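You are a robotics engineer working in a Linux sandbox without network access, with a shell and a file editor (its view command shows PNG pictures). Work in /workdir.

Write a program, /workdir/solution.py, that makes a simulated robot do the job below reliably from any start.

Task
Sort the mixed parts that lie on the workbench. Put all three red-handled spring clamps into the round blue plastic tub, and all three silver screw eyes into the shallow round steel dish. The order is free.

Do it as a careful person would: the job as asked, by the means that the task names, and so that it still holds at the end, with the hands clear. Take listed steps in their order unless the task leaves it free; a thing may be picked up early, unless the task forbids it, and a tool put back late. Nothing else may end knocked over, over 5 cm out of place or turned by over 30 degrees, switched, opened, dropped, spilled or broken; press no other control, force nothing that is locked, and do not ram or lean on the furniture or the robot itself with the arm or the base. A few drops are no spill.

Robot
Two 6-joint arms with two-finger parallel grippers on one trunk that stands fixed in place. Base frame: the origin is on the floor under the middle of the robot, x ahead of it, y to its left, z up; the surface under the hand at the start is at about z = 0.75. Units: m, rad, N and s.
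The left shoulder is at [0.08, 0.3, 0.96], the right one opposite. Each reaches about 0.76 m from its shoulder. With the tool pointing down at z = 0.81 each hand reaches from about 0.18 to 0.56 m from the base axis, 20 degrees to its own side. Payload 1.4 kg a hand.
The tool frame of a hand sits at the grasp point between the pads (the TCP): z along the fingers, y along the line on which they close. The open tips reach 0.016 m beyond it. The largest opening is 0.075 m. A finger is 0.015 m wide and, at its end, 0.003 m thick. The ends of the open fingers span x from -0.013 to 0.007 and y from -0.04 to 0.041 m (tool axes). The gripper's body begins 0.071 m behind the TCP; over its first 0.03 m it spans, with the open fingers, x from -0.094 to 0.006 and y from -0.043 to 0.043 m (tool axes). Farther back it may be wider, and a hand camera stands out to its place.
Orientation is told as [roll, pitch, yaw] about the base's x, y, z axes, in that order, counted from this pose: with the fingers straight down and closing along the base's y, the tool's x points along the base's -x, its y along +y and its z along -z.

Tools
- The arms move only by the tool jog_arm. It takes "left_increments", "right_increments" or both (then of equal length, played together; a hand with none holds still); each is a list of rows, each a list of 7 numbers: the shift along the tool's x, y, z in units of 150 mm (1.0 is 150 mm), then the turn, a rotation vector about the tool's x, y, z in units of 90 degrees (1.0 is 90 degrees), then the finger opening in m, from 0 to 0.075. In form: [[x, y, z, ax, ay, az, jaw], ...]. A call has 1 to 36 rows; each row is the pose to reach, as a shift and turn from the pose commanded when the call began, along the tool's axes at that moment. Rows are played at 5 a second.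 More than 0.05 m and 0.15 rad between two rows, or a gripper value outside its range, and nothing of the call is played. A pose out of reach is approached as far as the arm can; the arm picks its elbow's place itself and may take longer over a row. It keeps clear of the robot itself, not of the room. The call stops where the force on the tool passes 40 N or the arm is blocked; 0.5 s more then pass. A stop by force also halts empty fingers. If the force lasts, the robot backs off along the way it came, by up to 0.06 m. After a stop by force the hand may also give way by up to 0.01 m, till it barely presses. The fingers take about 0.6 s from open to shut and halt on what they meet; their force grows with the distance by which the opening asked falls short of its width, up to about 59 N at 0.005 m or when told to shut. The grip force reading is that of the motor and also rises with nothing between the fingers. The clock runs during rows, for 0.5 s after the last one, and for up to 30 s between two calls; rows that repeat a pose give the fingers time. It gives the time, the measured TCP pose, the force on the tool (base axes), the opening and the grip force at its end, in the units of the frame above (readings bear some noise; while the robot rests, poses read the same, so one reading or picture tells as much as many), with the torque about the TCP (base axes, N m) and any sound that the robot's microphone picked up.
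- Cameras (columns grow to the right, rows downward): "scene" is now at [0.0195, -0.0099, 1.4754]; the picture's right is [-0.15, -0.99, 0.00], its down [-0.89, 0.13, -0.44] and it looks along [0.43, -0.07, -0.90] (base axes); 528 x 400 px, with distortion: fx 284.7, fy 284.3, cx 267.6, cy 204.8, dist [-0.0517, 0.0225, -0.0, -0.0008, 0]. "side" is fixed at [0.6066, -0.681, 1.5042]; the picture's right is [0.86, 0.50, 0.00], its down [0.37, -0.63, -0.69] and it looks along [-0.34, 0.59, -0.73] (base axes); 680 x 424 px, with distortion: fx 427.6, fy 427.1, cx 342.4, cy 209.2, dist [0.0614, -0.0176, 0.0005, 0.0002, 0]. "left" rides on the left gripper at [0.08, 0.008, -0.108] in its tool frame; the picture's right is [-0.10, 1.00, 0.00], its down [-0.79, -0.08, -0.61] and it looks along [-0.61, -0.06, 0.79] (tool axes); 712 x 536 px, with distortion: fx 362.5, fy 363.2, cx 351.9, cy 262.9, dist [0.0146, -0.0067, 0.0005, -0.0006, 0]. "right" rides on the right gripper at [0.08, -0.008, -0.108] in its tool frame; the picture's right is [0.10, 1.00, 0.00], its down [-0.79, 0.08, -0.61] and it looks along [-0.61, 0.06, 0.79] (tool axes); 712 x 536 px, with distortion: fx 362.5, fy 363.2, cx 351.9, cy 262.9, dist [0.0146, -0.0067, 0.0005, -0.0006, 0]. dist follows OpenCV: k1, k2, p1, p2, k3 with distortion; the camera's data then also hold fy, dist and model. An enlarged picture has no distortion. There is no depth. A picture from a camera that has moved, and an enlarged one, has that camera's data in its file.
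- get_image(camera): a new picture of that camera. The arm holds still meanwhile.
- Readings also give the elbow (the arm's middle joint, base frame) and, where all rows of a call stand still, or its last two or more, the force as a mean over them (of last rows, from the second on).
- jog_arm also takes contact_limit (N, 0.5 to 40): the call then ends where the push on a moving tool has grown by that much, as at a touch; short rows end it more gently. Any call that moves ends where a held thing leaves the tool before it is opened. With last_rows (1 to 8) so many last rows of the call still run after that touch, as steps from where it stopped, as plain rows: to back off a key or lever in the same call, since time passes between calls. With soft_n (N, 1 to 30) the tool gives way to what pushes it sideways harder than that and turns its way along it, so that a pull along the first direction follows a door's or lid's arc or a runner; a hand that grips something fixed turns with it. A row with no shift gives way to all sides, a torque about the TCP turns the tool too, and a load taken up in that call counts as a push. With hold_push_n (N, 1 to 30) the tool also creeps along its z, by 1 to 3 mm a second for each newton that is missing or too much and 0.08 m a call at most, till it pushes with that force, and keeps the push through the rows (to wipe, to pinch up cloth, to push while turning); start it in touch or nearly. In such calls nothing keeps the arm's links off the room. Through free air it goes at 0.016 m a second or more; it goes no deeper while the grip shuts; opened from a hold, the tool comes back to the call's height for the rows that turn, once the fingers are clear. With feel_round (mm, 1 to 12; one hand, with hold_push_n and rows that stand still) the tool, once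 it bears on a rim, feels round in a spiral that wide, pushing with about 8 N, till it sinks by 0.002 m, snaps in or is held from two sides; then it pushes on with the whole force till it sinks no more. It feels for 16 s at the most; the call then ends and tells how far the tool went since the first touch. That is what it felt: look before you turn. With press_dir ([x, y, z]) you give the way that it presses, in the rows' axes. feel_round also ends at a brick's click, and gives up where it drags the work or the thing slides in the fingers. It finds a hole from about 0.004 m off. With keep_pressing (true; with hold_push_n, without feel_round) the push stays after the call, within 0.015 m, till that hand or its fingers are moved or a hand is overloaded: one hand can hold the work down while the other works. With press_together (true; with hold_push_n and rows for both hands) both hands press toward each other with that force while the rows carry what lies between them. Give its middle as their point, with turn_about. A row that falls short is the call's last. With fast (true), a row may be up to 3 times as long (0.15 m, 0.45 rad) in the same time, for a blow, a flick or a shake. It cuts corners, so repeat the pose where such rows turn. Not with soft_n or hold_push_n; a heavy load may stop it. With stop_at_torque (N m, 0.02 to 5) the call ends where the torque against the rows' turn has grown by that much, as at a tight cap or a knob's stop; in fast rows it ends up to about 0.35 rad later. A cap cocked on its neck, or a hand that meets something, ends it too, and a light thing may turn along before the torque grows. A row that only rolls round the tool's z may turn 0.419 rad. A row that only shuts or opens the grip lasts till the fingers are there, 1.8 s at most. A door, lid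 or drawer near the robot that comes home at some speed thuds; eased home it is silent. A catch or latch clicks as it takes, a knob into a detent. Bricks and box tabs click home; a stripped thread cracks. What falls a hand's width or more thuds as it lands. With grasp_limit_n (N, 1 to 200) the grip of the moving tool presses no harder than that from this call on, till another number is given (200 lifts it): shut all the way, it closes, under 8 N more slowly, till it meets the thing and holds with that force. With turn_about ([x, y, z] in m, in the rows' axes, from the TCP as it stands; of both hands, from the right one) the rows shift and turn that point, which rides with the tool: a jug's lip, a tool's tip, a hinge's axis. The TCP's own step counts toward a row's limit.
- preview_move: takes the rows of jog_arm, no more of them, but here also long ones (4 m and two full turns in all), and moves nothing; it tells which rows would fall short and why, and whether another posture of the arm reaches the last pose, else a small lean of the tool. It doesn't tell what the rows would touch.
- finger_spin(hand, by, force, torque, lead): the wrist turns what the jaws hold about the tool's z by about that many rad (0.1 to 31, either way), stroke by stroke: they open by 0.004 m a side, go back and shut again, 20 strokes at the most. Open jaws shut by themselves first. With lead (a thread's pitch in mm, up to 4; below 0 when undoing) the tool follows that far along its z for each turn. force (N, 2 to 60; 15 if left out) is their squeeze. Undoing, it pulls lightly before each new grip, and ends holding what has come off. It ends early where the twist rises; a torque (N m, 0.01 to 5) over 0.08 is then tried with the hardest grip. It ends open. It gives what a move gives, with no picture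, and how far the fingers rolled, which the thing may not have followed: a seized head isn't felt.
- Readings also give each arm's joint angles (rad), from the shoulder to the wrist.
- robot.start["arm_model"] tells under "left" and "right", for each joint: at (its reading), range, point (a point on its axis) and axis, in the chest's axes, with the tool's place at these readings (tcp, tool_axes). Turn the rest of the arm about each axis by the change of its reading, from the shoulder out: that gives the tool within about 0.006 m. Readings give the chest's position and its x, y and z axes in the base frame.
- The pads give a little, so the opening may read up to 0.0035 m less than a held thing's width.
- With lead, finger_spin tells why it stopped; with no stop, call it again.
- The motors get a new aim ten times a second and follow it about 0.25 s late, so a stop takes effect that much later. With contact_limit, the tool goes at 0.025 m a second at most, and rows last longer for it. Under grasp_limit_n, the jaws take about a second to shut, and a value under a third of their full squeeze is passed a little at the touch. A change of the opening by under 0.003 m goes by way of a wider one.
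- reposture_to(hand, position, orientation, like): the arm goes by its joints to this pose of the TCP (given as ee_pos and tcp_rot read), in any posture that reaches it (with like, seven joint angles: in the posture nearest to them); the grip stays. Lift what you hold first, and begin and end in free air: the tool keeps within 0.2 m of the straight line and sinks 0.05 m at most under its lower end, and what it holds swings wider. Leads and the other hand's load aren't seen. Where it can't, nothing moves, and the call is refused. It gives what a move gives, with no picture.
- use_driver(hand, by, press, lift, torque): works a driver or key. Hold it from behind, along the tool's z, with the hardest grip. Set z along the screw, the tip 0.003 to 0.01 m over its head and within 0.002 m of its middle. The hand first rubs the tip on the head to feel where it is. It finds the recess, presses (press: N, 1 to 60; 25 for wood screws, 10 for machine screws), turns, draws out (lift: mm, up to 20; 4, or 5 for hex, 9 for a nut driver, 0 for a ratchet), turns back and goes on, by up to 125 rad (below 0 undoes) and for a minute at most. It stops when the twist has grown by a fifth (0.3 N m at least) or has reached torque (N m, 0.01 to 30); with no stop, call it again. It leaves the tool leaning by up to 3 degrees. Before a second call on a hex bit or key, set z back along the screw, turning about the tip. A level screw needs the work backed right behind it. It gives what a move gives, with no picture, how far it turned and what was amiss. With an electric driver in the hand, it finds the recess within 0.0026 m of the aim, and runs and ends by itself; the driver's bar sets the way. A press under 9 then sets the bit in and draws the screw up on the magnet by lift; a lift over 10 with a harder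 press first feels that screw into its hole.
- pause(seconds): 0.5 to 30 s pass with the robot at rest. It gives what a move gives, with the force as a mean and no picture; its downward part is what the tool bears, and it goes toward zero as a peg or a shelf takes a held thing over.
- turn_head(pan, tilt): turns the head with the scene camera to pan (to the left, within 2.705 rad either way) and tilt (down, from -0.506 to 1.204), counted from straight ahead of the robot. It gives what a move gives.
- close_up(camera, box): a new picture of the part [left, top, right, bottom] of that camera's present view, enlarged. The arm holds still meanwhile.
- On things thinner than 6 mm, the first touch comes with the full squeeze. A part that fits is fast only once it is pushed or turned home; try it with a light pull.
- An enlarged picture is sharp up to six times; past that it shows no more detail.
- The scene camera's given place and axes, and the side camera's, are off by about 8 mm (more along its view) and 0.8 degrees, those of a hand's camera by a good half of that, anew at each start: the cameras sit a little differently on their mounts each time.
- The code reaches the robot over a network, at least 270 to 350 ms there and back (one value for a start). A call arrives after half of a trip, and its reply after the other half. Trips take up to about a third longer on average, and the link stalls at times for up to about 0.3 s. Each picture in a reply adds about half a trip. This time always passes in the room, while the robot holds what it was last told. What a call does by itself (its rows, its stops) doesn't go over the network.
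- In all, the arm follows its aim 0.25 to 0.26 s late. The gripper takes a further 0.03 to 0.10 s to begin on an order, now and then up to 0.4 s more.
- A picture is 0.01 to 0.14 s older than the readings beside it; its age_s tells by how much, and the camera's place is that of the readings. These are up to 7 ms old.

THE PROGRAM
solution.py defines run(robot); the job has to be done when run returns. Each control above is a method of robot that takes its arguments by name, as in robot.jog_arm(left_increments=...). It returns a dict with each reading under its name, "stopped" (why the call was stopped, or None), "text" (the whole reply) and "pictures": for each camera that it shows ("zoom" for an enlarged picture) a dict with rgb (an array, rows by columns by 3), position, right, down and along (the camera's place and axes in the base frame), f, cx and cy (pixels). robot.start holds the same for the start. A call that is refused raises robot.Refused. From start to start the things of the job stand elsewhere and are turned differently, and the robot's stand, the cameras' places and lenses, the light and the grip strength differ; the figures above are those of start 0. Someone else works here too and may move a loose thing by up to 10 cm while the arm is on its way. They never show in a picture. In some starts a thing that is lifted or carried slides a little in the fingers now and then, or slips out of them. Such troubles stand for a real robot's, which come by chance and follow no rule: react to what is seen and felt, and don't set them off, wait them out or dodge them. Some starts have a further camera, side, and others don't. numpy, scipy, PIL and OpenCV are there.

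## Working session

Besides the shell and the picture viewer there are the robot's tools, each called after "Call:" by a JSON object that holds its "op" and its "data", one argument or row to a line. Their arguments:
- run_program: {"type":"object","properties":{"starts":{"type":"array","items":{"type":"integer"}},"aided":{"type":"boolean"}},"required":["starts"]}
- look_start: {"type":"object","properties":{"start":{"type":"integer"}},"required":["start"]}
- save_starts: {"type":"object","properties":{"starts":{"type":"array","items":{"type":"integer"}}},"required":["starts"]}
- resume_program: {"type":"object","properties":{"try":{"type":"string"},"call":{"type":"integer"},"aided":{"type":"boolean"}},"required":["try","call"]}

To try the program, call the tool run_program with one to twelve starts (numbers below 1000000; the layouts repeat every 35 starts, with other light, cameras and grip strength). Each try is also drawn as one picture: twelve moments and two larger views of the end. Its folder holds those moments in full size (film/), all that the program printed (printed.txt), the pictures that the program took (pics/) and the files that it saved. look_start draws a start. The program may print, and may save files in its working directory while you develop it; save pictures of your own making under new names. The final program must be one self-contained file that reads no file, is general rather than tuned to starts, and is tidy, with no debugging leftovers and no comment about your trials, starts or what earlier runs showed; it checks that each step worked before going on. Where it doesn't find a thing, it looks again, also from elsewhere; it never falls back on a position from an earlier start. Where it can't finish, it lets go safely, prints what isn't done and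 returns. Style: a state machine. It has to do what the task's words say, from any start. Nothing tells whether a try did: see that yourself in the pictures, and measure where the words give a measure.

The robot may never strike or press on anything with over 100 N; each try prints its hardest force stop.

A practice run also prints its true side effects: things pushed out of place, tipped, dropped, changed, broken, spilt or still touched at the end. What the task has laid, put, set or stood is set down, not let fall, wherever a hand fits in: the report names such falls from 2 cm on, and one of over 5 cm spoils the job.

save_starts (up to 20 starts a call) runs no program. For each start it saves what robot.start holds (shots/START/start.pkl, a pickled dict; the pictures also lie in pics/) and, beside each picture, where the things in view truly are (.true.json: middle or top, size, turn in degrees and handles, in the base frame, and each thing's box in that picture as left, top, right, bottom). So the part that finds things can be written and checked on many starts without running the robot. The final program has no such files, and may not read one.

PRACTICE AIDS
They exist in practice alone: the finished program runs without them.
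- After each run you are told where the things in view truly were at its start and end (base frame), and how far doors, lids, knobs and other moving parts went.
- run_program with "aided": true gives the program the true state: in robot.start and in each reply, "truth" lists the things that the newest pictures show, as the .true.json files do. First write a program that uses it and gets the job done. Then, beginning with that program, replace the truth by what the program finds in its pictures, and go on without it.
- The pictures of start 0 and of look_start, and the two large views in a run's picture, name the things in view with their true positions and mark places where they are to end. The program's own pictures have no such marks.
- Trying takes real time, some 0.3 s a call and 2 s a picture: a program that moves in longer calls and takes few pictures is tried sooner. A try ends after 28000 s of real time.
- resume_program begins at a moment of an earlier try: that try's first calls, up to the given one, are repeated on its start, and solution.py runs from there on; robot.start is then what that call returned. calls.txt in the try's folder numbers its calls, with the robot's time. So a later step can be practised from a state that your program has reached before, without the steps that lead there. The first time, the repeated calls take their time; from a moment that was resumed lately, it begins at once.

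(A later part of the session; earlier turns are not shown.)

```bash
cd /workdir && cat src/60_plan.py src/70_states.py
```

```text
# ----------------------------------------------------------------------------------------------
# Choosing how to take a part and how to set it down
# ----------------------------------------------------------------------------------------------

HOVER = 0.03
SIGHT_LINE = polyline([(0, 0, -0.004), (0.08, 0, -0.124 - HOVER)], 0.01)
TILTS = (-0.3, -0.1, 0.1, 0.22, 0.34, 0.46, 0.58, 0.7)


def shortage(gap, wanted):
    return (np.maximum(wanted - gap, 0) / wanted) ** 2


def cheapest(arm, costs, *pose_sets):
    """The index of the cheapest option whose poses the arm reaches with a little to spare."""
    order = np.argsort(costs)[:np.isfinite(costs).sum()]
    for first in range(0, len(order), 150):
        batch = order[first:first + 150]
        for poses in pose_sets:
            stretched = poses[batch]
            stretched[:, :2] += 0.018 * heading(arm.kinematics.bearing(stretched[:, :2]))
            batch = batch[arm.kinematics.reaches(stretched)] if len(batch) else batch
        if len(batch):
            return batch[0]
    return None


@dataclass(frozen=True, eq=False)
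class Grasp:
    arm: Arm
    part: Part
    stance: np.ndarray      # twist against the part's axis, tilt and lean; or rows of these
    opening: float
    cost: float = 0.0

    @property
    def pose(self):
        """The hand's pose with the lower fingertip on the surface."""
        twist, tilt, lean = self.stance.T
        bearing = self.arm.kinematics.bearing(self.part.grip)
        yaw = bearing + wrap(self.part.yaw + twist - bearing)
        z = self.part.z + self.opening / 2 * np.abs(np.sin(lean))
        return np.stack(np.broadcast_arrays(*self.part.grip, z, yaw, tilt, lean), axis=-1)

    @property
    def look(self):
        return drawn_back(self.pose, self.part.z + TRAVEL_Z - BENCH_Z)

    @property
    def load(self):
        """The part's points in tool axes once the fingers have centred and squared it."""
        square = replace(self, stance=np.array([np.pi * round(self.stance[0] / np.pi),
                                                self.stance[1], 0])).pose
        return (self.part.points[::3] - square[:3]) @ tool_axes(square)

    def moved_to(self, part):
        """The same grasp on the part as it is seen now, whichever end is taken for its front."""
        half_turns = np.round(wrap(part.yaw - self.part.yaw) / np.pi)
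        return replace(self, part=part, stance=self.stance - (np.pi * half_turns, 0, 0))


def plan_grasp(scene, arm, part, whim=0.0, near=None):
    """The best way for the arm to take the part, or None.

    A whim above zero makes another way likely; near favours ways close to that pose."""
    twists = np.add.outer((0, np.pi), (0, 0.25, -0.25, 0.5, -0.5)).ravel()
    stances = box(twists, TILTS, (0, 0.15, -0.15, 0.3, -0.3, 0.45, -0.45))
    twist, tilt, lean = stances.T
    inside = scene.vessel_at(part.xy)
    plain = (5 * np.sin(twist) ** 2 + 1.2 * np.abs(tilt - 0.12) + 1.5 * np.abs(lean) + 5 * lean ** 2
             + whim * np.random.default_rng(round(100 * whim)).random(len(stances)))
    options, costs = [], []
    for opening in part.kind.openings:
        options.append(Grasp(arm, part, stances, opening))
        poses, cloud = options[-1].pose, hand_cloud(opening)
        room = np.minimum(scene.room(poses, cloud, part.z, inside), scene.wrist_room(arm, poses))
        cost = (plain + 3 * shortage(room, 0.02)
                + 1.5 * shortage(scene.room_by_parts(poses, cloud), 0.012)
                + 0.8 * (scene.room(poses, SIGHT_LINE, part.z, inside) < 0)
                + 0.15 * np.abs(poses[:, 3] - arm.kinematics.bearing(part.xy)))
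        if near is not None:
            cost += 0.6 * np.abs(poses[:, 3:] - near[3:]).sum(1)
        costs.append(np.where(room > -0.004, cost, np.inf))
    costs = np.concatenate(costs)
    best = cheapest(arm, costs, np.vstack([option.pose for option in options]),
                    np.vstack([option.look for option in options]))
    if best is None:
        return None
    option, stance = divmod(best, len(stances))
    return Grasp(arm, part, stances[stance], part.kind.openings[option], costs[best])


@dataclass(frozen=True, eq=False)
class Release:
    vessel: Vessel          # None for the bench
    pose: np.ndarray
    cost: float

    @property
    def floor_z(self):
        return self.vessel.floor_z if self.vessel else BENCH_Z

    @property
    def look(self):
        return with_z(self.pose, TRAVEL_Z)


def plan_release(scene, grasp, vessel, spots, spot_costs, heights):
    """The best pose for setting the held part down at one of the spots, or None."""
    arm = grasp.arm
    floor_z = vessel.floor_z if vessel else BENCH_Z
    options = np.array(list(itertools.product(range(len(spots)), heights, (0, 0.6, -0.6), TILTS[2:])))
    spot, (height, turn, tilt) = options[:, 0].astype(int), options[:, 1:].T
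    poses = np.column_stack([spots[spot], floor_z + height,
                             arm.kinematics.bearing(spots[spot]) + turn, tilt, 0 * tilt])
    cloud = np.vstack([hand_cloud(grasp.part.kind.usual_width), grasp.load])
    room = np.minimum(scene.room(poses, cloud, floor_z, vessel), scene.wrist_room(arm, poses))
    costs = (spot_costs[spot] + 80 * height + np.abs(turn) + 0.5 * np.abs(tilt - grasp.stance[1])
             + 2 * shortage(room, 0.006) + 0.5 * shortage(room, 0.015)
             + 3 * shortage(scene.room_by_parts(poses, cloud), 0.02))
    costs[room < 0] = np.inf
    best = cheapest(arm, costs, poses, with_z(poses, TRAVEL_Z))
    return None if best is None else Release(vessel, poses[best], costs[best])


def plan_into_vessel(scene, grasp, lane):
    vessel = grasp.part.kind.vessel
    centre = scene.vessels[vessel]
    bearing = grasp.arm.kinematics.bearing(centre)
    if vessel is TUB:
        # The gripper's body is wider than the tub, so the tips stop short of the floor.
        offsets = grid(((-0.012, 0.022), (0, 1e-3)), 0.002).reshape(-1, 2)
        heights = (0.008, 0.011, 0.014, 0.017, 0.02, 0.025, 0.032, 0.04)
    else:
        offsets = grid(((-0.018, 0.019), (-0.018, 0.019)), 0.006).reshape(-1, 2)
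        heights = (0, 0.015)
    return plan_release(scene, grasp, vessel, centre + turned(offsets, bearing),
                        15 * np.abs(offsets[:, 1] - lane), heights)


def plan_onto_bench(scene, grasp):
    """A free place on the bench, as far as possible within reach of both arms."""
    spots = grid(((0.3, 0.52), (-0.42, 0.43)), 0.035).reshape(-1, 2)
    spots = spots[scene.lookup(scene.to_edge, spots) > 0.05]
    crowding = shortage(scene.room(np.pad(at_height(spots, BENCH_Z), ((0, 0), (0, 3))),
                                   np.zeros((1, 3))), 0.07)
    return plan_release(scene, grasp, None, spots,
                        8 * distance(spots, np.array([0.36, 0])) + 4 * crowding, (0,))


def plan_lookout(scene, arm, xy):
    """A pose from which the arm's camera has a free view of the bench at xy, or None."""
    turn, tilt = box(np.linspace(-1.6, 1.6, 9), (-0.2, 0, 0.2, 0.4, 0.6), [0]).T[:2]
    aimed = np.column_stack([np.tile([*xy, BENCH_Z], (len(turn), 1)),
                             arm.kinematics.bearing(xy) + turn, tilt, 0 * tilt])
    poses = drawn_back(aimed, TRAVEL_Z + 0.03)
    sight = polyline([(0, 0, -0.004), (0.08, 0, -0.28)], 0.01)
    room = np.minimum(scene.room(poses, hand_cloud(FULLY_OPEN)), scene.wrist_room(arm, poses))
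    costs = 0.2 * np.abs(turn) + np.abs(tilt) + shortage(scene.room(aimed, sight), 0.02)
    best = cheapest(arm, np.where(room > 0.025, costs, np.inf), poses)
    return None if best is None else poses[best]


# ----------------------------------------------------------------------------------------------
# The state machine
# ----------------------------------------------------------------------------------------------

class State(enum.Enum):
    SURVEY = enum.auto()        # map the bench with the head camera
    CHOOSE = enum.auto()        # pick the next part, the arm and the grasp
    SEARCH = enum.auto()        # look for what is missing with a hand camera
    APPROACH = enum.auto()      # go over the part and find it again
    DESCEND = enum.auto()       # come down until the fingertips stand astride it
    GRIP = enum.auto()          # shut the fingers and lift
    CARRY = enum.auto()         # go over the vessel and find it again
    RELOCATE = enum.auto()      # stand back and find the vessel with the head camera
    SET_ASIDE = enum.auto()     # go over a free place on the bench instead
    LOWER = enum.auto()         # set the part down
    LET_GO = enum.auto()        # open the fingers and draw back
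    RECOVER = enum.auto()       # get clear after a move that was stopped or refused
    FINISH = enum.auto()        # clear the hands and report
    DONE = enum.auto()


class Sorter:
    MOST_SURVEYS = 30
    MOST_SETBACKS = 5           # with a part that stays in one place
    MOST_REPEATS = 4            # of steps within one try

    def __init__(self, robot):
        self.robot = robot
        self.arms = [Arm(robot, "right"), Arm(robot, "left")]
        self.arm = self.arms[0]     # the one at work
        robot.turn_head(pan=0, tilt=1.05)
        self.head = Camera(robot.get_image(camera="scene")["pictures"]["scene"])
        self.scene = self.grasp = self.release = None
        self.sorted = dict.fromkeys(KINDS, 0)
        self.setbacks = []          # the parts as they lay when a try on them failed
        self.lookouts = None        # places still to be searched
        self.surveys = self.repeats = 0

    def run(self):
        state = State.SURVEY
        while state is not State.DONE:
            try:
                state = getattr(self, state.name.lower())()
            except (Stopped, self.robot.Refused) as trouble:
                print(f"Trouble in {state.name}: {trouble}")
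                self.repeats += 1
                state = State.RECOVER if self.repeats <= 4 * self.MOST_REPEATS else State.DONE
        self.report()

    # -- helpers -------------------------------------------------------------------------------

    def setback(self, reason):
        """Ends a try whose hand is empty."""
        print(f"{self.grasp.part.kind.name}: {reason}")
        self.setbacks.append(self.grasp.part)
        self.grasp = self.lookouts = None
        return State.SURVEY

    def setbacks_with(self, part):
        return sum(other.kind is part.kind and distance(other.xy, part.xy) < 0.035
                   for other in self.setbacks)

    def may_repeat(self):
        self.repeats += 1
        return self.repeats <= self.MOST_REPEATS

    def candidates(self):
        """The sure parts, and doubtful ones for as many as are still missing."""
        found = []
        for kind in KINDS:
            parts = [part for part in self.scene.parts if part.kind is kind
                     and self.setbacks_with(part) < (self.MOST_SETBACKS
                                                     if part.score > kind.scores[1] else 2)]
            parts.sort(key=lambda part: -part.score)
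            found += [part for rank, part in enumerate(parts) if part.score > kind.scores[1]
                      or rank < PARTS_OF_A_KIND - self.sorted[kind]]
        return found

    def lane(self, kind):
        return kind.lanes[self.sorted[kind] % PARTS_OF_A_KIND]

    def top_view(self):
        """The bench from above, joined from three enlarged pictures of the head camera."""
        tiles = []
        for y in (-0.42, -0.06, 0.3):
            near, far = self.head.pixels([(x, y, BENCH_Z) for x in WORK_AREA[0]])
            half = self.head.size / self.head.size[1] * (near[1] - far[1]) / 2
            frame = np.clip([(near + far) / 2 - half, (near + far) / 2 + half], 0, self.head.size)
            reply = self.robot.close_up(camera="scene", box=frame.astype(int).ravel().tolist())
            tiles.append(reply["pictures"]["zoom"])
        return View(joined_picture(tiles))

    def bring_out(self, arm):
        if arm is not self.arm:
            self.arm.park()
        self.arm = arm
        arm.unpark()

    def travel(self, goal):
        """Crosses the bench above everything low, with a detour if the post is in the way."""
        arm = self.arm
        poses = np.vstack([arm.aim, path([arm.aim, goal], 0.02)])
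        room = np.minimum(self.scene.room(poses, hand_cloud(arm.opening)),
                          self.scene.wrist_room(arm, poses))
        if room.min() < min(0.015, room[0] - 0.002, room[-1] - 0.002):
            arm.move(arm.standby, goal)
        else:
            arm.move(goal)

    def find_again(self, view, part, reach):
        """The parts of its kind around where the part was, the likeliest to be it first."""
        tub = self.scene.vessels.get(TUB)
        if tub is not None:
            view.hide(TUB.outline(tub))
        parts = find_parts(view, part.kind, around(part.xy, reach + 0.055), part.z)
        return sorted((seen for seen in parts if distance(seen.xy, part.xy) < reach),
                      key=lambda seen: distance(seen.xy, part.xy) - 0.08 * seen.score
                      + 0.03 * abs(wrap(seen.yaw - part.yaw)))

    def look_past_load(self):
        view = self.arm.look()
        view.hide(carried(self.grasp.load, self.arm.pose), 12)
        return view

    def report(self):
        for kind, count in self.sorted.items():
            missing = PARTS_OF_A_KIND - count
            if missing > 0:
                print(f"Not done: {missing} of the {kind.name}s didn't get into the {kind.vessel.name}")
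            else:
                print(f"Done: the {kind.name}s are in the {kind.vessel.name}")

    # -- states --------------------------------------------------------------------------------

    def survey(self):
        self.surveys += 1
        if self.surveys > self.MOST_SURVEYS:
            return State.FINISH
        for arm in self.arms:
            arm.park()
        self.scene = Scene(self.top_view(), self.scene.vessels if self.scene else {})
        self.repeats = 0
        return State.CHOOSE

    def choose(self):
        plans = []
        parts = [part for part in self.candidates() if part.kind.vessel in self.scene.vessels]
        for part in sorted(parts, key=lambda part: (self.setbacks_with(part), part.xy[0])):
            setbacks = self.setbacks_with(part)
            for arm in self.arms:
                if distance(part.xy, arm.kinematics.base) > 0.68:
                    continue
                grasp = plan_grasp(self.scene, arm, part, whim=0.6 * setbacks)
                if grasp:
                    release = plan_into_vessel(self.scene, grasp, self.lane(part.kind))
                    plans.append((grasp.cost + setbacks + (release.cost if release else 8), grasp))
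            if any(cost < 3.5 for cost, _ in plans):
                break
        if not plans:
            done = min(self.sorted.values()) >= PARTS_OF_A_KIND
            return State.FINISH if done else State.SEARCH
        self.grasp = min(plans, key=lambda plan: plan[0])[1]
        return State.APPROACH

    def search(self):
        scene = self.scene
        if self.lookouts is None:
            behind = [xy + (vessel.radius + 0.025) * heading(np.arctan2(xy[1], xy[0]))
                      for vessel, xy in scene.vessels.items()]
            self.lookouts = behind + [np.array([0.45, y]) for y in (-0.42, -0.18, 0.1, 0.38)]
        if not self.lookouts:
            return State.FINISH
        xy = self.lookouts.pop(0)
        for arm in sorted(self.arms, key=lambda arm: distance(xy, arm.kinematics.base)):
            pose = plan_lookout(scene, arm, xy)
            if pose is not None:
                self.bring_out(arm)
                arm.opening = FULLY_OPEN
                self.travel(pose)
                view, area = arm.look(), around(xy, 0.2)
                scene.find_vessels(view, area, {TUB, DISH} - set(scene.vessels))
                seen = [part for part in scene.find_loose_parts(view, area)
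                        if part.score > part.kind.scores[1]]
                scene.parts = seen + [part for part in scene.parts if not any(
                    distance(part.xy, other.xy) < 0.035 for other in seen)]
                break
        return State.CHOOSE

    def approach(self):
        scene, arm, part = self.scene, self.grasp.arm, self.grasp.part
        self.bring_out(arm)
        if not arm.can_follow(self.grasp.look, self.grasp.pose):
            return self.setback("the arm can't take the planned pose")
        arm.opening = FULLY_OPEN
        self.travel(self.grasp.look)
        view = arm.look()
        unmarked = view.hidden.copy()
        seen = self.find_again(view, part, 0.075)
        if not seen or seen[0].score < part.kind.scores[1] - 0.1:
            return self.setback("it isn't where it was seen")
        offset = seen[0].xy - part.xy
        if np.linalg.norm(offset) < 0.045 and abs(np.sin(seen[0].yaw - part.yaw)) < 0.4:
            scene.shift(offset)
        elif not self.setbacks_with(part):
            return self.setback("it has been moved")
        view.hidden = unmarked
        if scene.vessel_moved(view, around(part.xy, 0.16)) and not self.setbacks_with(part):
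            return self.setback("a vessel close by has been moved")
        scene.parts = seen + [other for other in scene.parts if other.kind is not part.kind
                              or distance(other.xy, seen[0].xy) > 0.05]
        grasp = plan_grasp(scene, arm, seen[0], 0.6 * self.setbacks_with(part), near=arm.aim)
        if grasp is None:
            return self.setback("there is no room to take it")
        self.grasp = grasp
        change = np.abs(grasp.look - arm.aim)
        if (change[:3].max() > 0.05 or change[3:].max() > 0.35) and self.may_repeat():
            return State.APPROACH
        return State.DESCEND

    def descend(self):
        arm = self.arm
        arm.opening = self.grasp.opening
        arm.move(self.grasp.look)
        arm.move(raised(self.grasp.pose, HOVER), step=0.01)
        for attempt in range(4):
            seen = self.find_again(arm.look(), self.grasp.part, 0.03)
            if seen:
                self.grasp = self.grasp.moved_to(seen[0])
            pose = self.grasp.pose
            miss = with_z(pose - arm.pose, 0)
            ahead, aside = np.abs(turned(miss[:2], -pose[3]))
            if abs(miss[3]) > 0.4:
                return self.setback("it doesn't lie as it was seen to")
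            if attempt and ahead < 0.003 + 0.0005 * attempt and aside < 0.005 + 0.001 * attempt:
                return State.GRIP
            if attempt:
                arm.move(raised(arm.aim, HOVER), step=0.015)
            arm.move(arm.aim + miss, step=0.004)
            error = arm.touch_down(pose[2])
            if abs(error) > 0.02:
                return self.setback("the fingertips didn't find the surface")
            arm.correct_height(error)
        return self.setback("the fingers didn't come to stand astride it")

    def grip(self):
        arm, grasp, kind = self.arm, self.grasp, self.grasp.part.kind
        if grasp.stance[2]:
            # On a leaning hand the lower fingertip rises as the fingers close.
            arm.set_fingers(kind.snug_opening)
            arm.touch_down(arm.pose[2])
        arm.set_fingers(0)
        if not kind.held_widths[0] < arm.width < kind.held_widths[1]:
            arm.set_fingers(grasp.opening)
            return self.setback("the fingers didn't get a good hold")
        top = grasp.look
        if self.scene.lookup(self.scene.to_edge, top[:2]) < 0.05:
            top[:2] = arm.aim[:2]
        arm.move(raised(arm.aim, HOVER), top, step=0.02)
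        self.repeats = 0
        return State.CARRY if arm.holds else self.setback("it slipped out while being lifted")

    def carry(self):
        scene, arm, kind = self.scene, self.arm, self.grasp.part.kind
        release = plan_into_vessel(scene, self.grasp, self.lane(kind))
        if release is None:
            return State.SET_ASIDE
        self.travel(release.look)
        if not arm.holds:
            return self.setback("it slipped out while being carried")
        expected = scene.vessels[kind.vessel]
        centre = find_vessel(self.look_past_load(), kind.vessel, around(expected, 0.12))
        if centre is None or distance(centre[:2], expected) > 0.07:
            print(f"The {kind.vessel.name} isn't where it was seen")
            return State.RELOCATE if self.may_repeat() else State.SET_ASIDE
        scene.vessels[kind.vessel] = centre[:2]
        if distance(centre[:2], expected) > 0.035:
            return State.CARRY if self.may_repeat() else State.SET_ASIDE
        arm.correct_height(centre[2] - kind.vessel.rim_z)
        self.release = plan_into_vessel(scene, self.grasp, self.lane(kind))
        return State.LOWER if self.release else State.SET_ASIDE

    def relocate(self):
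        self.travel(self.arm.standby)
        self.scene.find_vessels(self.top_view(), WORK_AREA)
        return State.CARRY

    def set_aside(self):
        self.release = plan_onto_bench(self.scene, self.grasp) or Release(None, self.grasp.pose, 0)
        self.setbacks.append(self.grasp.part)
        self.travel(self.release.look)
        return State.LOWER

    def lower(self):
        arm, pose, vessel = self.arm, self.release.pose, self.release.vessel
        arm.move(self.release.look)
        if vessel is TUB:
            arm.move(with_z(pose, TUB.rim_z - 0.012), step=0.008)
            centre = fit_rim(self.look_past_load(), TUB, self.scene.vessels[TUB])
            if centre is not None:
                arm.correct_height(centre[2] - TUB.rim_z)
                pose = pose + np.r_[centre[:2] - self.scene.vessels[TUB], 0, 0, 0, 0]
            for height in (0.012, 0):
                arm.sink_to(raised(pose, height))
        else:
            arm.move(raised(pose, HOVER), step=0.01)
            arm.sink_to(raised(pose, 0.02))
            arm.touch_down(self.release.floor_z)
        if not arm.holds:
            return self.setback("it slipped out while being lowered")
        if arm.pose[2] > self.release.floor_z + 0.047:
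            raise Stopped("something is in the way")
        return State.LET_GO

    def let_go(self):
        arm, kind, vessel = self.arm, self.grasp.part.kind, self.release.vessel
        arm.set_fingers(max(kind.snug_opening, arm.width + 0.009))
        arm.rise()
        arm.set_fingers(0)
        if arm.holds:
            raise Stopped("the part stayed between the fingers")
        if vessel:
            arm.set_fingers(FULLY_OPEN)
            view = arm.look()
            self.sorted[kind] += 1
            print(f"{kind.name} {self.sorted[kind]} is in the {vessel.name}")
        self.grasp = self.lookouts = None
        return State.SURVEY

    def recover(self):
        arm = self.arm
        if arm.holds and self.repeats > 2 * self.MOST_REPEATS:
            arm.touch_down(BENCH_Z)
            arm.set_fingers(self.grasp.opening)
        arm.rise()
        if arm.holds:
            return State.CARRY if self.repeats <= self.MOST_REPEATS else State.SET_ASIDE
        return self.setback("the try was broken off") if self.grasp else State.SURVEY

    def finish(self):
        for arm in self.arms:
            arm.park()
        return State.DONE


def run(robot):
    Sorter(robot).run()
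```

```bash
cd /workdir && cat dev/hook.py dev/replay.py dev/rel.py dev/moves.py dev/e7.py dev/build.sh dev/ed.py; ls runs; ls runs/010_start1
```

```text
# ==== development harness ====
import pickle as _pickle, traceback as _tb, time as _time, builtins as _bi
_LOG=[]; _TR=[]; _S={'clock':0,'state':'','pic':-1,'n':0}
def _f(a,k=1000): return '['+' '.join(f'{x*k:.0f}' for x in np.ravel(a))+']'
def _p(p): return _f(p[:3])+'/'+' '.join(f'{x:.2f}' for x in p[3:])
def _t(*a): _TR.append(' '.join(map(str,a)))
class _Abort(BaseException): pass
_MAXTROUBLE=5
def print(*a):
    _t('  >>',*a); s=' '.join(map(str,a))
    if ' is in the ' in s: return
    _bi.print(f"{_S['clock']:.0f}s",s[:110])
    if not s.startswith(('Done','Not done')):
        _S['tr']=_S.get('tr',0)+1
        if _S['tr']>_MAXTROUBLE: raise _Abort
def _pack(r):
    r={k:v for k,v in r.items() if k!='text' or len(v)<0}
    if r.get('pictures'):
        r['pictures']={c:{**p,'rgb':cv2.imencode('.jpg',p['rgb'][...,::-1],[cv2.IMWRITE_JPEG_QUALITY,96,cv2.IMWRITE_JPEG_SAMPLING_FACTOR,cv2.IMWRITE_JPEG_SAMPLING_FACTOR_444])[1]} for c,p in r['pictures'].items()}
    return r
_STD={'stopped','text','clock','chest position','chest axes','head pan, tilt','truth','pictures','taken'}
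class _Proxy:
    def __init__(s,r): s._r=r; s.start=r.start; s.Refused=r.Refused
    def __getattr__(s,name):
        def call(**k):
            _S['n']+=1
            if _S['clock']>900: raise _Abort
            try: r=getattr(s._r,name)(**k)
            except s.Refused as e: _t('  REFUSED',name,e,k); raise
            _S['clock']=r.get('clock',_S['clock'])
            _LOG.append(('call',_S['n'],_S['state'],name,k,_pack(r)))
            if r.get('pictures'): _S['pic']=len(_LOG)-1
            extra={a:b for a,b in r.items() if a not in _STD and not a.startswith(('left_','right_','stopped')) and 'f, cx' not in a and 'joints allow' not in a}
            h=k.get('hand') or ('left' if 'left_increments' in k else 'right')
            if name in('jog_arm','reposture_to','pause'):
                ax=Rotation.from_euler("xyz",r[h+'_tcp_rot']).as_matrix()@TOOL_DOWN
                o={a:b for a,b in k.items() if not a.endswith(('increments','dir')) and name=='jog_arm'}
                _t(f"  {_S['n']} {_S['clock']:.1f} {name[:3]} {h[0]} n{len(k.get(h+'_increments',[]))}",_p(pose_of(np.array(r[h+'_ee_pos']),ax)),'F',_f(r[h+'_ft_force'],1),f"w{r[h+'_gripper_width']*1000:.1f}",o or '',str(r['stopped'] or '')[:70],extra or '')
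            elif name!='close_up' or k['camera']!='scene': _t(f"  {_S['n']} {name}",k.get('camera',''),f"log#{len(_LOG)-1}",str(extra or '')[:200])
            return r
        return call
def _wrap(name,show,keep=None):
    f=globals()[name]
    def g(*a,**k):
        t=_time.time(); r=f(*a,**k); _t('    ',name,show(r,*a),f'{_time.time()-t:.1f}s')
        if keep: _LOG.append((name,_S['pic'],a[0].origin.copy(),a[0].axes.copy(),keep(r,*a)))
        return r
    globals()[name]=g
def _sp(p): return f"{p.kind.name[-5:]}{'U' if p.shape is not p.kind.shapes[0] else ''}{_f(p.xy)}y{p.yaw:.2f} s{p.score:.2f}"
_wrap('find_parts',lambda r,*a:' '.join(map(_sp,r)),lambda r,*a:[(p.points,p.score) for p in r])
_wrap('find_vessel',lambda r,v,V,*a:(V.name,None if r is None else _f(r)),lambda r,v,V,*a:(V.name,V.radius,r))
_wrap('plan_grasp',lambda r,s,a,p,*_:(a.hand[0],_sp(p),r and (_p(r.pose),r.stance.round(2).tolist(),r.opening,float(round(r.cost,2)))))
_wrap('plan_release',lambda r,*a:r and (_p(r.pose),float(round(r.cost,2))))
_fr=fit_rim
def fit_rim(v,V,xy):
    r=_fr(v,V,xy)
    if _S['state']=='lower': _t('     fit_rim',_f(xy),None if r is None else _f(r))
    return r
def _wrapstate(name):
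    f=getattr(Sorter,name)
    def g(self):
        _S['state']=name; a=self.arm
        _t(f"== {name} t={_S['clock']:.0f}",f"{a.hand} pose {_p(a.pose)} aim {_p(a.aim)} herr {a.height_error*1000:.1f}" if a else '')
        return f(self)
    setattr(Sorter,name,g)
for _s in State:
    if hasattr(Sorter,_s.name.lower()): _wrapstate(_s.name.lower())
_run=run
def run(robot):
    _LOG.append(('start',_pack(robot.start))); t=_time.time()
    try: _run(_Proxy(robot))
    except _Abort: _bi.print('aborted by the harness')
    except Exception: _t(_tb.format_exc()); _bi.print(_tb.format_exc()[-900:])
    finally:
        _bi.print(f"clock {_S['clock']:.0f} real {_time.time()-t:.0f} calls {_S['n']}")
        open('trace.txt','w').write('\n'.join(_TR)+'\n'); _pickle.dump(_LOG,open('log.pkl','wb'))
import sys,time,glob,pickle; sys.path.insert(0,'dev')
exec(compile(''.join(open(f).read() for f in sorted(glob.glob('src/*.py'))),'solution.py','exec'))
from mont import *
np.set_printoptions(linewidth=200,suppress=True)
def unpack(r):
    r=dict(r); r['pictures']={c:{**p,'rgb':cv2.imdecode(p['rgb'],1)[...,::-1].copy()} for c,p in r.get('pictures',{}).items()}; return r
def truths(T):
    o=[]
    for t in T:
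        if t['name']=='screw eye': o.append((EYE,np.array(t['centre']),np.radians(t['yaw'])))
        if t['name']=='spring clamp':
            y=np.radians(t['yaw']); o.append((CLAMP,np.array(t['centre'])+np.r_[turned(np.array([.0045,-.0078]),y),0],y))
        if t['name']=='nut tub': o.append((TUB,np.array(t['centre']),0))
        if t['name']=='steel parts dish': o.append((DISH,np.array(t['centre']),0))
    return o
def hand_views(run,want=lambda n,state:True):
    """yields (call number, state, arm, view, picture, truth)"""
    L=pickle.load(open(run+'/log.pkl','rb'))
    class R:
        start=unpack(L[0][1])
        def get_image(camera): return R.reply
        def close_up(camera,box): return R.reply
    arms={h:Arm(R,h) for h in('left','right')}; T=[]
    for e in L[1:]:
        if e[0]!='call': continue
        _,n,state,name,k,r=e
        if 'truth' in r:
            new=truths(r['truth']); T=new+[t for t in T if t[0] in(TUB,DISH) and not any(u[0] is t[0] for u in new)]
        if 'left_ee_pos' in r:
            for a in arms.values(): a.read(r)
        if name=='get_image' and k['camera'] in arms and (want(n,state) or n<40):
            a=arms[k['camera']]; R.reply=unpack(r); v=a.look()
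            if want(n,state): yield n,state,a,v,R.reply['pictures'][k['camera']],T
def surveys(run):
    L=pickle.load(open(run+'/log.pkl','rb')); tiles=[]
    for e in L[1:]:
        if e[0]=='call' and e[3]=='close_up' and e[4]['camera']=='scene':
            tiles.append(unpack(e[5])['pictures']['zoom'])
            if len(tiles)==3: yield e[1],joined_picture(tiles),truths(e[5].get('truth',[])); tiles=[]
def dots(im,v,pts,col=(0,255,0),r=1):
    for u in v.pixels(pts): cv2.circle(im,tuple(u.round().astype(int)),r,col,-1)
def label(im,s): cv2.putText(im,s,(4,22),0,.7,(0,255,255),2); return im
"""per tub release: true clamp place relative to true tub along/aside the hand's heading, height, tub moves"""
import pickle,sys,re,numpy as np
from scipy.spatial.transform import Rotation
for run in sys.argv[1:]:
    L=pickle.load(open(run+'/log.pkl','rb')); tub=None; out=''; print('--',run)
    for e in L[1:]:
        if e[0]!='call': continue
        _,n,state,name,k,r=e
        T=r.get('truth',[]); t=[x for x in T if x['name']=='nut tub']
        prev=tub
        if t: tub=np.array(t[0]['centre']); tt=t[0]['tilt']
        if name!='jog_arm' or state not in('lower','let_go') or tub is None: continue
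        h='left' if 'left_increments' in k else 'right'
        R=Rotation.from_euler('xyz',r[h+'_tcp_rot']).as_matrix()@np.diag([-1.,1,-1]); tip=np.array(r[h+'_ee_pos'])+.016*R[:,2]; yaw=r[h+'_tcp_rot'][2]
        if np.linalg.norm(tip[:2]-tub[:2])>.045: continue
        M=np.array([[np.cos(yaw),np.sin(yaw)],[-np.sin(yaw),np.cos(yaw)]]); f=lambda v:','.join(f'{x*1000:.0f}' for x in v)
        mv=M@(tub-prev)[:2]; w=r[h+'_gripper_width']
        if w>.035 or w<.003:
            if out: print(out); out=''
            continue
        if not out: out=f'{n} t{-r[h+"_tcp_rot"][1]:.2f}'
        cl=[np.array(x['centre']) for x in T if x['name']=='spring clamp']; cl=min(cl,key=lambda c:np.linalg.norm(c-tip)) if cl else tip*0
        out+=f' |{"o" if state=="let_go" else ""} {f(M@(tip-tub)[:2])},z{f(tip[2:])}'+(f' c{f(cl[2:])}' if tip[2]<.8 else '')+(f' MV({f(mv)})' if np.abs(mv).max()>.0015 else '')+(f' T{tt}' if tt else '')
import pickle,sys,numpy as np
for run in sys.argv[1:]:
    L=pickle.load(open(run+'/log.pkl','rb')); last={}; print('--',run)
    for e in L[1:]:
        if e[0]!='call': continue
        _,n,state,name,k,r=e
        for t in r.get('truth',[]):
            if t['name'] in('nut tub','steel parts dish','eye tray','clamp tray','foam pad'):
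                c=np.r_[np.array(t['centre'])*1000,t.get('yaw',0),t.get('tilt',0)]; p=last.get(t['name'])
                if p is not None and np.abs(c-p).max()>1.5: print(n,state,name,t['name'],(c-p).round().astype(int),'tilt',c[4])
                if p is None or np.abs(c-p).max()>1.5: last[t['name']]=c

def _exp(robot):
    S=Sorter(robot); S.survey(); a=S.arms[0]; S.bring_out(a); a.opening=.027
    xy=S.scene.vessels[TUB]; out=[]
    def see(tag,guess):
        v=a.look(); c=fit_rim(v,TUB,guess)
        T=[e for e in _LOG if e[0]=='call'][-1][5].get('truth',[]); t=[x for x in T if x['name']=='nut tub']
        if c is None: out.append(f'  {tag} none'); return np.r_[guess,TUB.rim_z]
        rel=np.r_[turned(a.pose[:2]-c[:2],-a.pose[3]),c[2]-a.pose[2]]
        tr=np.r_[turned(a.pose[:2]-t[0]['centre'][:2],-a.pose[3]),.835-a.pose[2]] if t else rel*0
        out.append(f'  {tag} seen {_f(rel)} read-true {_f(tr)} tilt {t[0]["tilt"] if t else "?"}'); return c
    for tilt,off in ((.34,.003),(.46,.011),(.58,.018),(.22,-.005)):
        yaw=a.kinematics.bearing(xy); h=heading(yaw); l=heading(yaw+np.pi/2)
        P=lambda xy,z,f=0,s=0:np.r_[xy+(off+f)*h+s*l,z,yaw,tilt,0]
        out.append(f'tilt {tilt}')
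        a.move(P(xy,.875,-.01)); c=see('top',xy); xy=c[:2]
        a.move(P(xy,c[2]-.012,-.01),step=.008); c=see('d12',xy); xy=c[:2]
        a.sink_to(P(xy,c[2]-.035,-.005)); c=see('d35',xy); xy=c[:2]
        a.sink_to(P(xy,c[2]-.05)); c=see('d50',xy); xy=c[:2]
        for depth,amp in ((.06,.014),(.068,.010)):
            a.sink_to(P(xy,c[2]-depth)); c=see(f'd{depth}',xy); xy=c[:2]; base=a.aim
            for tag,d in (('fwd',h),('back',-h),('mid',0*h),('left',l),('right',-l),('mid',0*h)):
                a.move(base+np.r_[amp*d,0,0,0,0],step=.004); c=see('   '+tag,xy); xy=c[:2]
        a.move(drawn_back(a.aim,.82),with_z(drawn_back(a.aim,.82),.88),step=.01)
        open('out.txt','w').write('\n'.join(out)+'\n')
    a.park()
_run=_exp
#!/bin/sh
# dev/build.sh [final]
cd /workdir
if [ "$1" = final ]; then cat src/*.py > solution.py; else cat src/*.py dev/hook.py > solution.py; fi
python -c "import solution"
def sub(path,*pairs):
    s=open(path).read()
    for a,b in zip(pairs[::2],pairs[1::2]):
        assert s.count(a)==1,(path,s.count(a),a)
        s=s.replace(a,b)
    open(path,'w').write(s)
002_start0
003_start6
004_start0
005_start1
005_start10
005_start13
005_start14
005_start16
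005_start17
005_start2
005_start5
006_start4
007_start1
007_start10
008_start1
008_start10
008_start5
009_start1
009_start10
010_start1
010_start10
010_start13
010_start5
011_start10
011_start13
calls.txt
film
film.png
log.pkl
pics
printed.txt
solution.py
trace.txt
```

```bash
cd /workdir && dev/build.sh final; cat runs/011_start10/out.txt; echo; python dev/moves.py runs/011_start10 runs/011_start13; python dev/rel.py runs/010_start*
```

```text
tilt 0.34
  top seen [5 -9 -46] read-true [3 -5 -43] tilt 0
  d12 seen [-5 3 5] read-true [-7 4 9] tilt 0
  d35 none
  d50 none
  d0.06 none
     fwd none
     back none
     mid none
     left none
     right none
     mid none
  d0.068 none
     fwd none
     back none
     mid none
     left none
     right none
     mid none
tilt 0.46
  top seen [3 -7 -37] read-true [1 -4 -35] tilt 0
  d12 seen [2 2 2] read-true [1 3 6] tilt 0
  d35 none
  d50 none
  d0.06 none
     fwd none
     back none
     mid none
     left none
     right none
     mid none
  d0.068 none
     fwd none
     back none
     mid none
     left none
     right none
     mid none
tilt 0.58
  top seen [9 -7 -42] read-true [10 -3 -38] tilt 0
  d12 none
  d35 none
  d50 none
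  d0.06 none
     fwd none
     back none
     mid none
     left none
     right none
     mid none
  d0.068 none
     fwd none
     back none
     mid none
     left none
     right none
     mid none
tilt 0.22
  top none
  d12 none
  d35 none
  d50 none
  d0.06 none
     fwd none
     back none
     mid none
     left none
     right none
     mid none
  d0.068 none
     fwd none
     back none
     mid none
     left none
     right none
     mid none

-- runs/011_start10
21 survey jog_arm nut tub [ 2  8  1 -8  1] tilt 1.0
23 survey jog_arm nut tub [-15  -8  -1   2  -1] tilt 0.0
25 survey jog_arm nut tub [2 1 1 0 0] tilt 0.0
27 survey jog_arm nut tub [5 6 0 6 0] tilt 0.0
29 survey jog_arm nut tub [ 4 -5  1 -1  2] tilt 2.0
31 survey jog_arm nut tub [ 0  0 -2 -1 -2] tilt 0.0
35 survey jog_arm nut tub [ 5  6  1 -2  0] tilt 0.0
37 survey jog_arm nut tub [-9 -5 -1 -1  0] tilt 0.0
41 survey jog_arm nut tub [0 7 1 1 1] tilt 1.0
43 survey jog_arm nut tub [ 3 -5  2 -1  2] tilt 3.0
45 survey jog_arm nut tub [ 0  1 -3  1 -3] tilt 0.0
47 survey jog_arm nut tub [-1 -3  0 -2  0] tilt 0.0
56 survey jog_arm nut tub [-2  1  0  0  0] tilt 0.0
58 survey jog_arm nut tub [ 3  8  0 -6  0] tilt 0.0
60 survey jog_arm nut tub [-16  -9   0   1   0] tilt 0.0
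62 survey jog_arm nut tub [ 4  2  0 -1  0] tilt 0.0
64 survey jog_arm nut tub [1 7 1 6 0] tilt 0.0
66 survey jog_arm nut tub [ 7 -9  0  0  0] tilt 0.0
72 survey jog_arm nut tub [ 4  7 -1 -3  0] tilt 0.0
74 survey jog_arm nut tub [-9 -5  0  0  0] tilt 0.0
78 survey jog_arm nut tub [0 7 1 3 0] tilt 0.0
80 survey jog_arm nut tub [ 5 -6 -1  0  0] tilt 0.0
84 survey jog_arm nut tub [-3  0  0  1  0] tilt 0.0
93 survey jog_arm nut tub [-3  2  1  1  0] tilt 0.0
95 survey jog_arm nut tub [ 4 10  0 -5  0] tilt 0.0
97 survey jog_arm nut tub [-16 -12   0   0   0] tilt 0.0
99 survey jog_arm nut tub [ 4  4 -1 -1  0] tilt 0.0
101 survey jog_arm nut tub [0 7 1 4 0] tilt 0.0
103 survey jog_arm nut tub [  9 -10  -1  -1   0] tilt 0.0
107 survey jog_arm nut tub [-2  1  1 -1  0] tilt 0.0
109 survey jog_arm nut tub [ 4  7  0 -3  0] tilt 0.0
111 survey jog_arm nut tub [-9 -6  0  0  0] tilt 0.0
113 survey jog_arm nut tub [5 4 6 0 1] tilt 1.0
115 survey jog_arm nut tub [-5  9 -2  0 -1] tilt 0.0
117 survey jog_arm nut tub [  8 -15   0   0   0] tilt 0.0
119 survey jog_arm nut tub [-3  5  0  0  0] tilt 0.0
121 survey jog_arm nut tub [-36 -17 106   0   1] tilt 1.0
122 survey jog_arm nut tub [16 10 11  0 18] tilt 19.0
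124 survey jog_arm nut tub [  2   0 -49   1   0] tilt 19.0
126 survey jog_arm nut tub [  5   2 -28   0   1] tilt 20.0
128 survey jog_arm nut tub [  5   3 -15   0   0] tilt 20.0
130 survey jog_arm nut tub [ -1  -1 -12   0   0] tilt 20.0
132 survey jog_arm nut tub [10  7 -2  0  0] tilt 20.0
134 survey jog_arm nut tub [-12 -11  -6   1  -5] tilt 15.0
136 survey jog_arm nut tub [4 3 3 0 1] tilt 16.0
138 survey jog_arm nut tub [-5 10 -1  0  0] tilt 16.0
140 survey jog_arm nut tub [ 12 -21   1   0   0] tilt 16.0
142 survey jog_arm nut tub [-4  8  0  0  0] tilt 16.0
144 survey jog_arm nut tub [-1  0 -2  0  0] tilt 16.0
146 survey jog_arm nut tub [8 6 0 0 1] tilt 17.0
148 survey jog_arm nut tub [-5 -3 -2  0 -4] tilt 13.0
150 survey jog_arm nut tub [-2 -2  1  0  3] tilt 16.0
152 survey jog_arm nut tub [-5  9  0  0 -1] tilt 15.0
154 survey jog_arm nut tub [  9 -13   0   0   1] tilt 16.0
156 survey jog_arm nut tub [-1  2  0  0  0] tilt 16.0
158 survey jog_arm nut tub [-16  -6 102   0   1] tilt 17.0
159 survey jog_arm nut tub [-134 -233   71  -30    5] tilt 22.0
160 survey reposture_to nut tub [-202 -252   36  -75    6] tilt 28.0
-- runs/011_start13
11 survey jog_arm nut tub [-26   0   0   0   0] tilt 0.0
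12 survey get_image nut tub [-41  -1   0  -1   0] tilt 0.0
13 survey jog_arm nut tub [-19   0   0   1   0] tilt 0.0
74 survey jog_arm nut tub [-9 -1  3 -1  5] tilt 5.0
76 survey jog_arm nut tub [ 3  0 -3 -2 -5] tilt 0.0
95 survey jog_arm nut tub [9 4 0 0 2] tilt 2.0
97 survey jog_arm nut tub [-10 -10   9  -1  14] tilt 16.0
99 survey jog_arm nut tub [10  3 -3  0 -7] tilt 9.0
101 survey jog_arm nut tub [-1  7 -6  0 -8] tilt 1.0
103 survey jog_arm nut tub [-1 -9  8  4 11] tilt 12.0
105 survey jog_arm nut tub [-1  3 -4  0 -5] tilt 7.0
107 survey jog_arm nut tub [-2  2 -2  0 -2] tilt 5.0
110 survey get_image nut tub [ 2  0 -1  0 -1] tilt 4.0
111 survey jog_arm nut tub [-5 -4  4  0  7] tilt 11.0
113 survey jog_arm nut tub [ 3  0  0  0 -1] tilt 10.0
115 survey jog_arm nut tub [ 1  6 -5  0 -8] tilt 2.0
117 survey jog_arm nut tub [ 1 -6  5  0  7] tilt 9.0
121 survey jog_arm nut tub [ 0  4 -5 -5 -9] tilt 0.0
-- runs/010_start1
82 t0.35 | 11,5,z872 | 12,5,z823 | 10,1,z779 c779 | 6,0,z771 c771 MV(2,0) |o 4,-3,z770 c762 MV(4,3) |o -2,-4,z863
111 t0.46 | 23,3,z868 | 27,5,z829 MV(2,-1) T2 | 10,2,z779 c781 MV(10,3) | 12,-0,z777 c779 MV(4,2) |o 12,-1,z778 c774 |o 5,-1,z861
178 t0.46 | 20,7,z868 | 29,7,z828 MV(4,-0) T5 | 8,-3,z788 c790 MV(12,4) | 10,-4,z786 c789 MV(2,0) |o 13,-9,z780 c772 MV(2,6) |o 12,-8,z874
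-- runs/010_start10
24 t0.35 | 6,3,z876 | 8,4,z825 | 6,-0,z775 c781 | 3,-3,z764 c770 MV(4,3) T2 |o 2,-4,z764 c762 MV(2,1) T4 |o 0,-7,z863 MV(-3,2)
113 t0.35 | 8,5,z873 | 7,5,z822 | 9,-2,z776 c783 | 7,-1,z771 c778 MV(2,-0) |o 3,-5,z768 c772 MV(5,4) |o -1,-9,z862 MV(-4,3)
174 t0.34 | 7,7,z865 | 8,6,z820 | 6,-2,z779 c786 | 6,-2,z778 c786 MV(8,-0) |o 3,-4,z767 c772 MV(0,2) |o -3,-8,z859 MV(-5,4)
-- runs/010_start13
84 t0.35 | 12,1,z878 | 12,2,z828 | 11,4,z780 c784 | 8,4,z768 c773 |o 5,4,z767 c760 MV(3,-0) |o 0,3,z872
117 t0.34 | 5,2,z873 | 11,3,z825 | 9,4,z780 c785 | 10,3,z770 c775 |o 5,3,z768 c772 MV(4,0) |o 1,3,z869
178 t0.34 | 8,4,z872 | 12,3,z824 | 11,3,z781 c784 | 11,3,z780 c784 |o 11,3,z781 c783 |o 2,3,z867
-- runs/010_start5
103 t0.34 | 7,3,z872 | 9,2,z821 | 11,1,z779 c783 | 7,-1,z764 c769 MV(2,1) |o 5,-2,z764 c761 MV(2,1) T3 |o 1,-1,z869
138 t0.33 | 9,-1,z866 | 10,-0,z818 | 12,1,z778 c783 | 8,1,z769 c774 |o 6,0,z769 c772 MV(2,1) |o 0,1,z865
201 t0.35 | 10,0,z880 | 9,1,z829 | 10,0,z781 c784 | 11,2,z779 c784 MV(6,-0) |o 4,1,z764 c772 |o 2,1,z875 MV(-5,-0)
```

```bash
cd /workdir && head -c 7000 runs/011_start10/trace.txt; cat shots/0/*.true.json 2>/dev/null | head -c 2500; ls shots/0 pics | head -20
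```

```text
  1 turn_head  log#1 
  2 get_image scene log#2 
== survey t=2 right pose [257 -95 1010]/0.00 0.01 -0.00 aim [257 -95 1010]/0.00 0.01 -0.00 herr 0.0
  3 4.8 jog r n8 [321 -300 943]/-0.01 0.11 -0.00 F [0 1 1] w74.9   
  4 6.6 rep r n0 [130 -551 979]/-1.31 0.01 -0.01 F [1 -0 0] w74.9   
  5 8.7 jog l n6 [319 299 940]/0.00 0.09 0.00 F [2 -0 1] w75.1   
  6 10.5 rep l n0 [130 550 980]/1.30 0.01 0.00 F [0 -3 -1] w75.1   
     find_vessel ('tub', '[497 -65 837]') 0.1s
     find_vessel ('dish', '[536 102 803]') 0.1s
     find_parts clamp[374 -235]y-0.55 s0.83 clamp[472 -192]y-3.06 s0.82 clamp[583 -206]y-2.83 s0.80 0.4s
     find_parts w eye[418 207]y-1.44 s1.19 w eye[508 228]y-2.70 s1.18 w eye[436 328]y2.52 s1.18 0.6s
  10 16.1 rep r n0 [321 -300 939]/0.00 0.09 0.00 F [5 -0 2] w74.9   
  11 18.9 jog r n10 [493 -71 877]/0.48 0.34 -0.00 F [-9 -4 -1] w27.0   
  12 get_image right log#16 
  13 21.9 jog r n8 [479 -68 826]/0.49 0.35 0.00 F [0 0 1] w27.0   
  14 get_image right log#18 
  15 24.5 jog r n6 [483 -67 797]/0.49 0.34 0.00 F [-0 0 2] w27.0   
  16 get_image right log#20 
  17 26.7 jog r n4 [486 -68 782]/0.49 0.33 0.00 F [-2 -1 2] w27.0   
  18 get_image right log#22 
  19 28.7 jog r n3 [491 -66 776]/0.50 0.35 0.00 F [-1 -1 2] w27.0   
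  20 get_image right log#24 
  21 31.0 jog r n4 [502 -59 774]/0.50 0.35 0.00 F [-9 -5 1] w27.0   
  22 get_image right log#26 
  23 33.7 jog r n7 [475 -74 764]/0.49 0.32 0.00 F [4 2 -1] w27.0   
  24 get_image right log#28 
  25 35.8 jog r n4 [489 -67 775]/0.49 0.35 0.00 F [-4 -3 1] w27.0   
  26 get_image right log#30 
  27 38.1 jog r n4 [483 -55 774]/0.49 0.35 0.01 F [-4 -3 1] w27.0   
  28 get_image right log#32 
  29 40.9 jog r n7 [496 -77 774]/0.49 0.35 0.00 F [-4 -2 0] w27.0   
  30 get_image right log#34 
  31 43.2 jog r n4 [491 -67 774]/0.49 0.35 0.01 F [-5 -2 1] w27.0   
  32 get_image right log#36 
  33 45.1 jog r n3 [491 -65 771]/0.49 0.35 0.01 F [-0 -0 1] w27.0   
  34 get_image right log#38 
  35 47.0 jog r n3 [497 -61 767]/0.50 0.34 0.00 F [-5 -4 1] w27.0   
  36 get_image right log#40 
  37 49.5 jog r n5 [483 -68 762]/0.50 0.35 0.00 F [9 4 -1] w26.9   
  38 get_image right log#42 
  39 51.4 jog r n3 [488 -65 767]/0.50 0.35 0.00 F [-6 -5 2] w26.9   
  40 get_image right log#44 
  41 53.3 jog r n3 [484 -57 767]/0.50 0.34 0.00 F [-2 -3 1] w26.9   
  42 get_image right log#46 
  43 55.7 jog r n5 [493 -72 767]/0.49 0.34 -0.00 F [-1 1 1] w26.9   
  44 get_image right log#48 
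  45 57.5 jog r n3 [490 -67 766]/0.50 0.34 0.00 F [2 0 1] w26.9   
  46 get_image right log#50 
  47 61.6 jog r n14 [467 -77 871]/0.50 0.31 0.00 F [0 -1 -3] w26.9   
  48 63.0 jog r n2 [486 -67 869]/0.50 0.45 0.00 F [8 4 0] w26.9   
  49 get_image right log#53 
  50 65.8 jog r n7 [483 -61 828]/0.50 0.47 0.00 F [-0 0 2] w26.9   
  51 get_image right log#55 
  52 68.7 jog r n7 [488 -60 794]/0.50 0.46 0.00 F [1 -0 2] w26.9   
  53 get_image right log#57 
  54 70.6 jog r n3 [489 -60 783]/0.50 0.45 0.00 F [-2 -0 2] w26.9   
  55 get_image right log#59 
  56 72.6 jog r n3 [494 -57 777]/0.50 0.47 0.00 F [0 0 2] w26.9   
  57 get_image right log#61 
  58 74.8 jog r n4 [504 -51 774]/0.50 0.47 0.00 F [-5 -3 1] w26.9   
  59 get_image right log#63 
  60 77.8 jog r n8 [477 -66 764]/0.50 0.44 0.00 F [5 4 -1] w26.9   
  61 get_image right log#65 
  62 80.1 jog r n4 [492 -58 773]/0.50 0.47 0.00 F [-4 -3 1] w26.9   
  63 get_image right log#67 
  64 82.3 jog r n4 [486 -48 772]/0.50 0.46 0.00 F [-4 -2 1] w26.9   
  65 get_image right log#69 
  66 85.1 jog r n7 [498 -69 772]/0.50 0.46 -0.00 F [-2 -0 0] w26.9   
  67 get_image right log#71 
  68 87.2 jog r n4 [493 -59 773]/0.50 0.46 0.00 F [-1 -2 0] w26.9   
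  69 get_image right log#73 
  70 89.2 jog r n3 [492 -58 769]/0.50 0.46 0.00 F [0 -1 1] w26.9   
  71 get_image right log#75 
  72 91.1 jog r n3 [500 -54 768]/0.50 0.46 0.00 F [-5 -2 1] w26.9   
  73 get_image right log#77 
  74 93.7 jog r n6 [485 -62 761]/0.50 0.46 0.00 F [5 3 -0] w26.8   
  75 get_image right log#79 
  76 95.7 jog r n3 [491 -58 768]/0.50 0.46 0.00 F [-8 -6 2] w27.1   
  77 get_image right log#81 
  78 97.7 jog r n3 [487 -50 767]/0.50 0.46 0.00 F [-7 -5 2] w27.1   
  79 get_image right log#83 
  80 100.0 jog r n5 [496 -65 767]/0.49 0.46 -0.01 F [-2 -0 1] w27.1   
  81 get_image right log#85 
  82 102.0 jog r n3 [492 -59 767]/0.50 0.46 -0.00 F [-2 -3 1] w27.1   
  83 get_image right log#87 
  84 106.3 jog r n14 [463 -74 871]/0.50 0.43 -0.00 F [1 -1 -3] w27.1   
  85 107.7 jog r n2 [488 -61 873]/0.51 0.57 0.00 F [6 4 -0] w27.1   
  86 get_image right log#90 
  87 110.4 jog r n7 [485 -53 826]/0.52 0.59 0.00 F [1 -2 2] w27.1   
  88 get_image right log#92 
  89 113.0 jog r n6 [488 -50 800]/0.51 0.59 0.00 F [1 -0 2] w27.1   
  90 get_image right log#94 
  91 115.3 jog r n4 [491 -49 784]/0.51 0.57 0.00 F [-1 -1 1] w27.1   
  92 get_image right log#96 
  93 117.3 jog r n3 [495 -47 776]/0.51 0.59 0.00 F [0 0 2] w27.1   
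  94 get_image right log#98 
  95 119.5 jog r n4 [505 -42 772]/0.51 0.59 0.00 F [-4 -3 2] w27.1   
  96 get_image right log#100 
  97 122.3 jog r n7 [479 -57 762]/0.51 0.56 -0.00 F [4 3 -2] w27.1   
  98 get_image right log#102 
  99 124.5 jog r n4 [492 -48 772]/0.51 0.59 0.00 F [-6 -3 0] w27.1   
  100 get_image right log#104 
  101 126.6 jog r n4 [487 -38 772]/0.51 0.59 -0.00 F [-2 -3 0] w27.1   
  102 get_image right log#106 
  103 129.5 jog r n7 [500 -60 772]/0.51 0.59 -0.01 F [-4 -1 1] w27.1   
  104 get_image right log#108 
  105 131.8 jog r n4 [494 -50 772]/0.51 0.59 -0.00 F [-2 -2 1] w27.1   
  106 get_image right log#110 
  107 133.6 jog r n2 [491 -51 765]/0.51 0.57 -0.00 F [-6 -3 2] w27.1   
  108 get_image right log#112 
  109 135.5 jog r n3 [501 -45 766]/0.51 0.58 -0.00 F [-8 -6 2] w27.1   
  110 get_image right log#114 
  111 137.9 jog r n5 [486 -53 761]/0.52 0.57 -0.00 F [4 2 -2] w26.8   
  112 get_image right log#116 
  113 139.9 jog r n3 [491 -49 767]/0.51 0.58 0.00 F [-4 -5 2] w26.8   
  114 get_image right log#118 
  115 141.9 jog r n3 [485 -40 765]/0.51 0.57 0.00 F [-4 -3 1] w26.8   
  116 get_image right log#120 
  117 144.3 jog r n5 [495 -56 765]/0.50 0.57 -0.00 F [-3 -1 0] w26.8   
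  118 get_image right log#122 
  119 146.2 jog r n3 [491 -50 764]/0.51 0.57 -0.00 F [-5 -4 2] w26.8   
  120 get_image right log#124 
  121 150.4 jog r n14 [455 -67 870]/0.51 0.55 0.00 F [-0 0 -2] w26.8   
  122 152.1 jog r n4 [462 -65 878]/0.52 0.23 -0.00 F [-5 -3 -1] w26.8   
  123 get_image right log#127 
  124 154.9 jog r n7 [465 -64 829]/0.53 0.24 -0.00 F [3 3 1] w26.8   
  125 get_image right log#129 
  126 157.6 jog r n6 [467 -62 801]/0.53 0.21 0.00 F [-3 -1 0] w26.8   
  127 get_image right log#131 
  128 159.8 jog r n4 [473 -59 786]/0.53 0.22 0.00 F [-0 -2 2] w26.8   
  129 get_image right log#133 
  130 161.8 jog r n3 [472 -60 774]/0.53 0.22 0.00 F [-0 0 3] w26.8   
  131 get_image right log#135 
  132 164.0 jog r n4 [483 -54 772]/0.53 0.22 0.00 F [-6 -4 0] w26.8   
  133 get_image right log#137 
  134 167.0 jog r n8 [467 -63 768]/0.53 0.24 0pics:

shots/0:
pics
start.pkl
```

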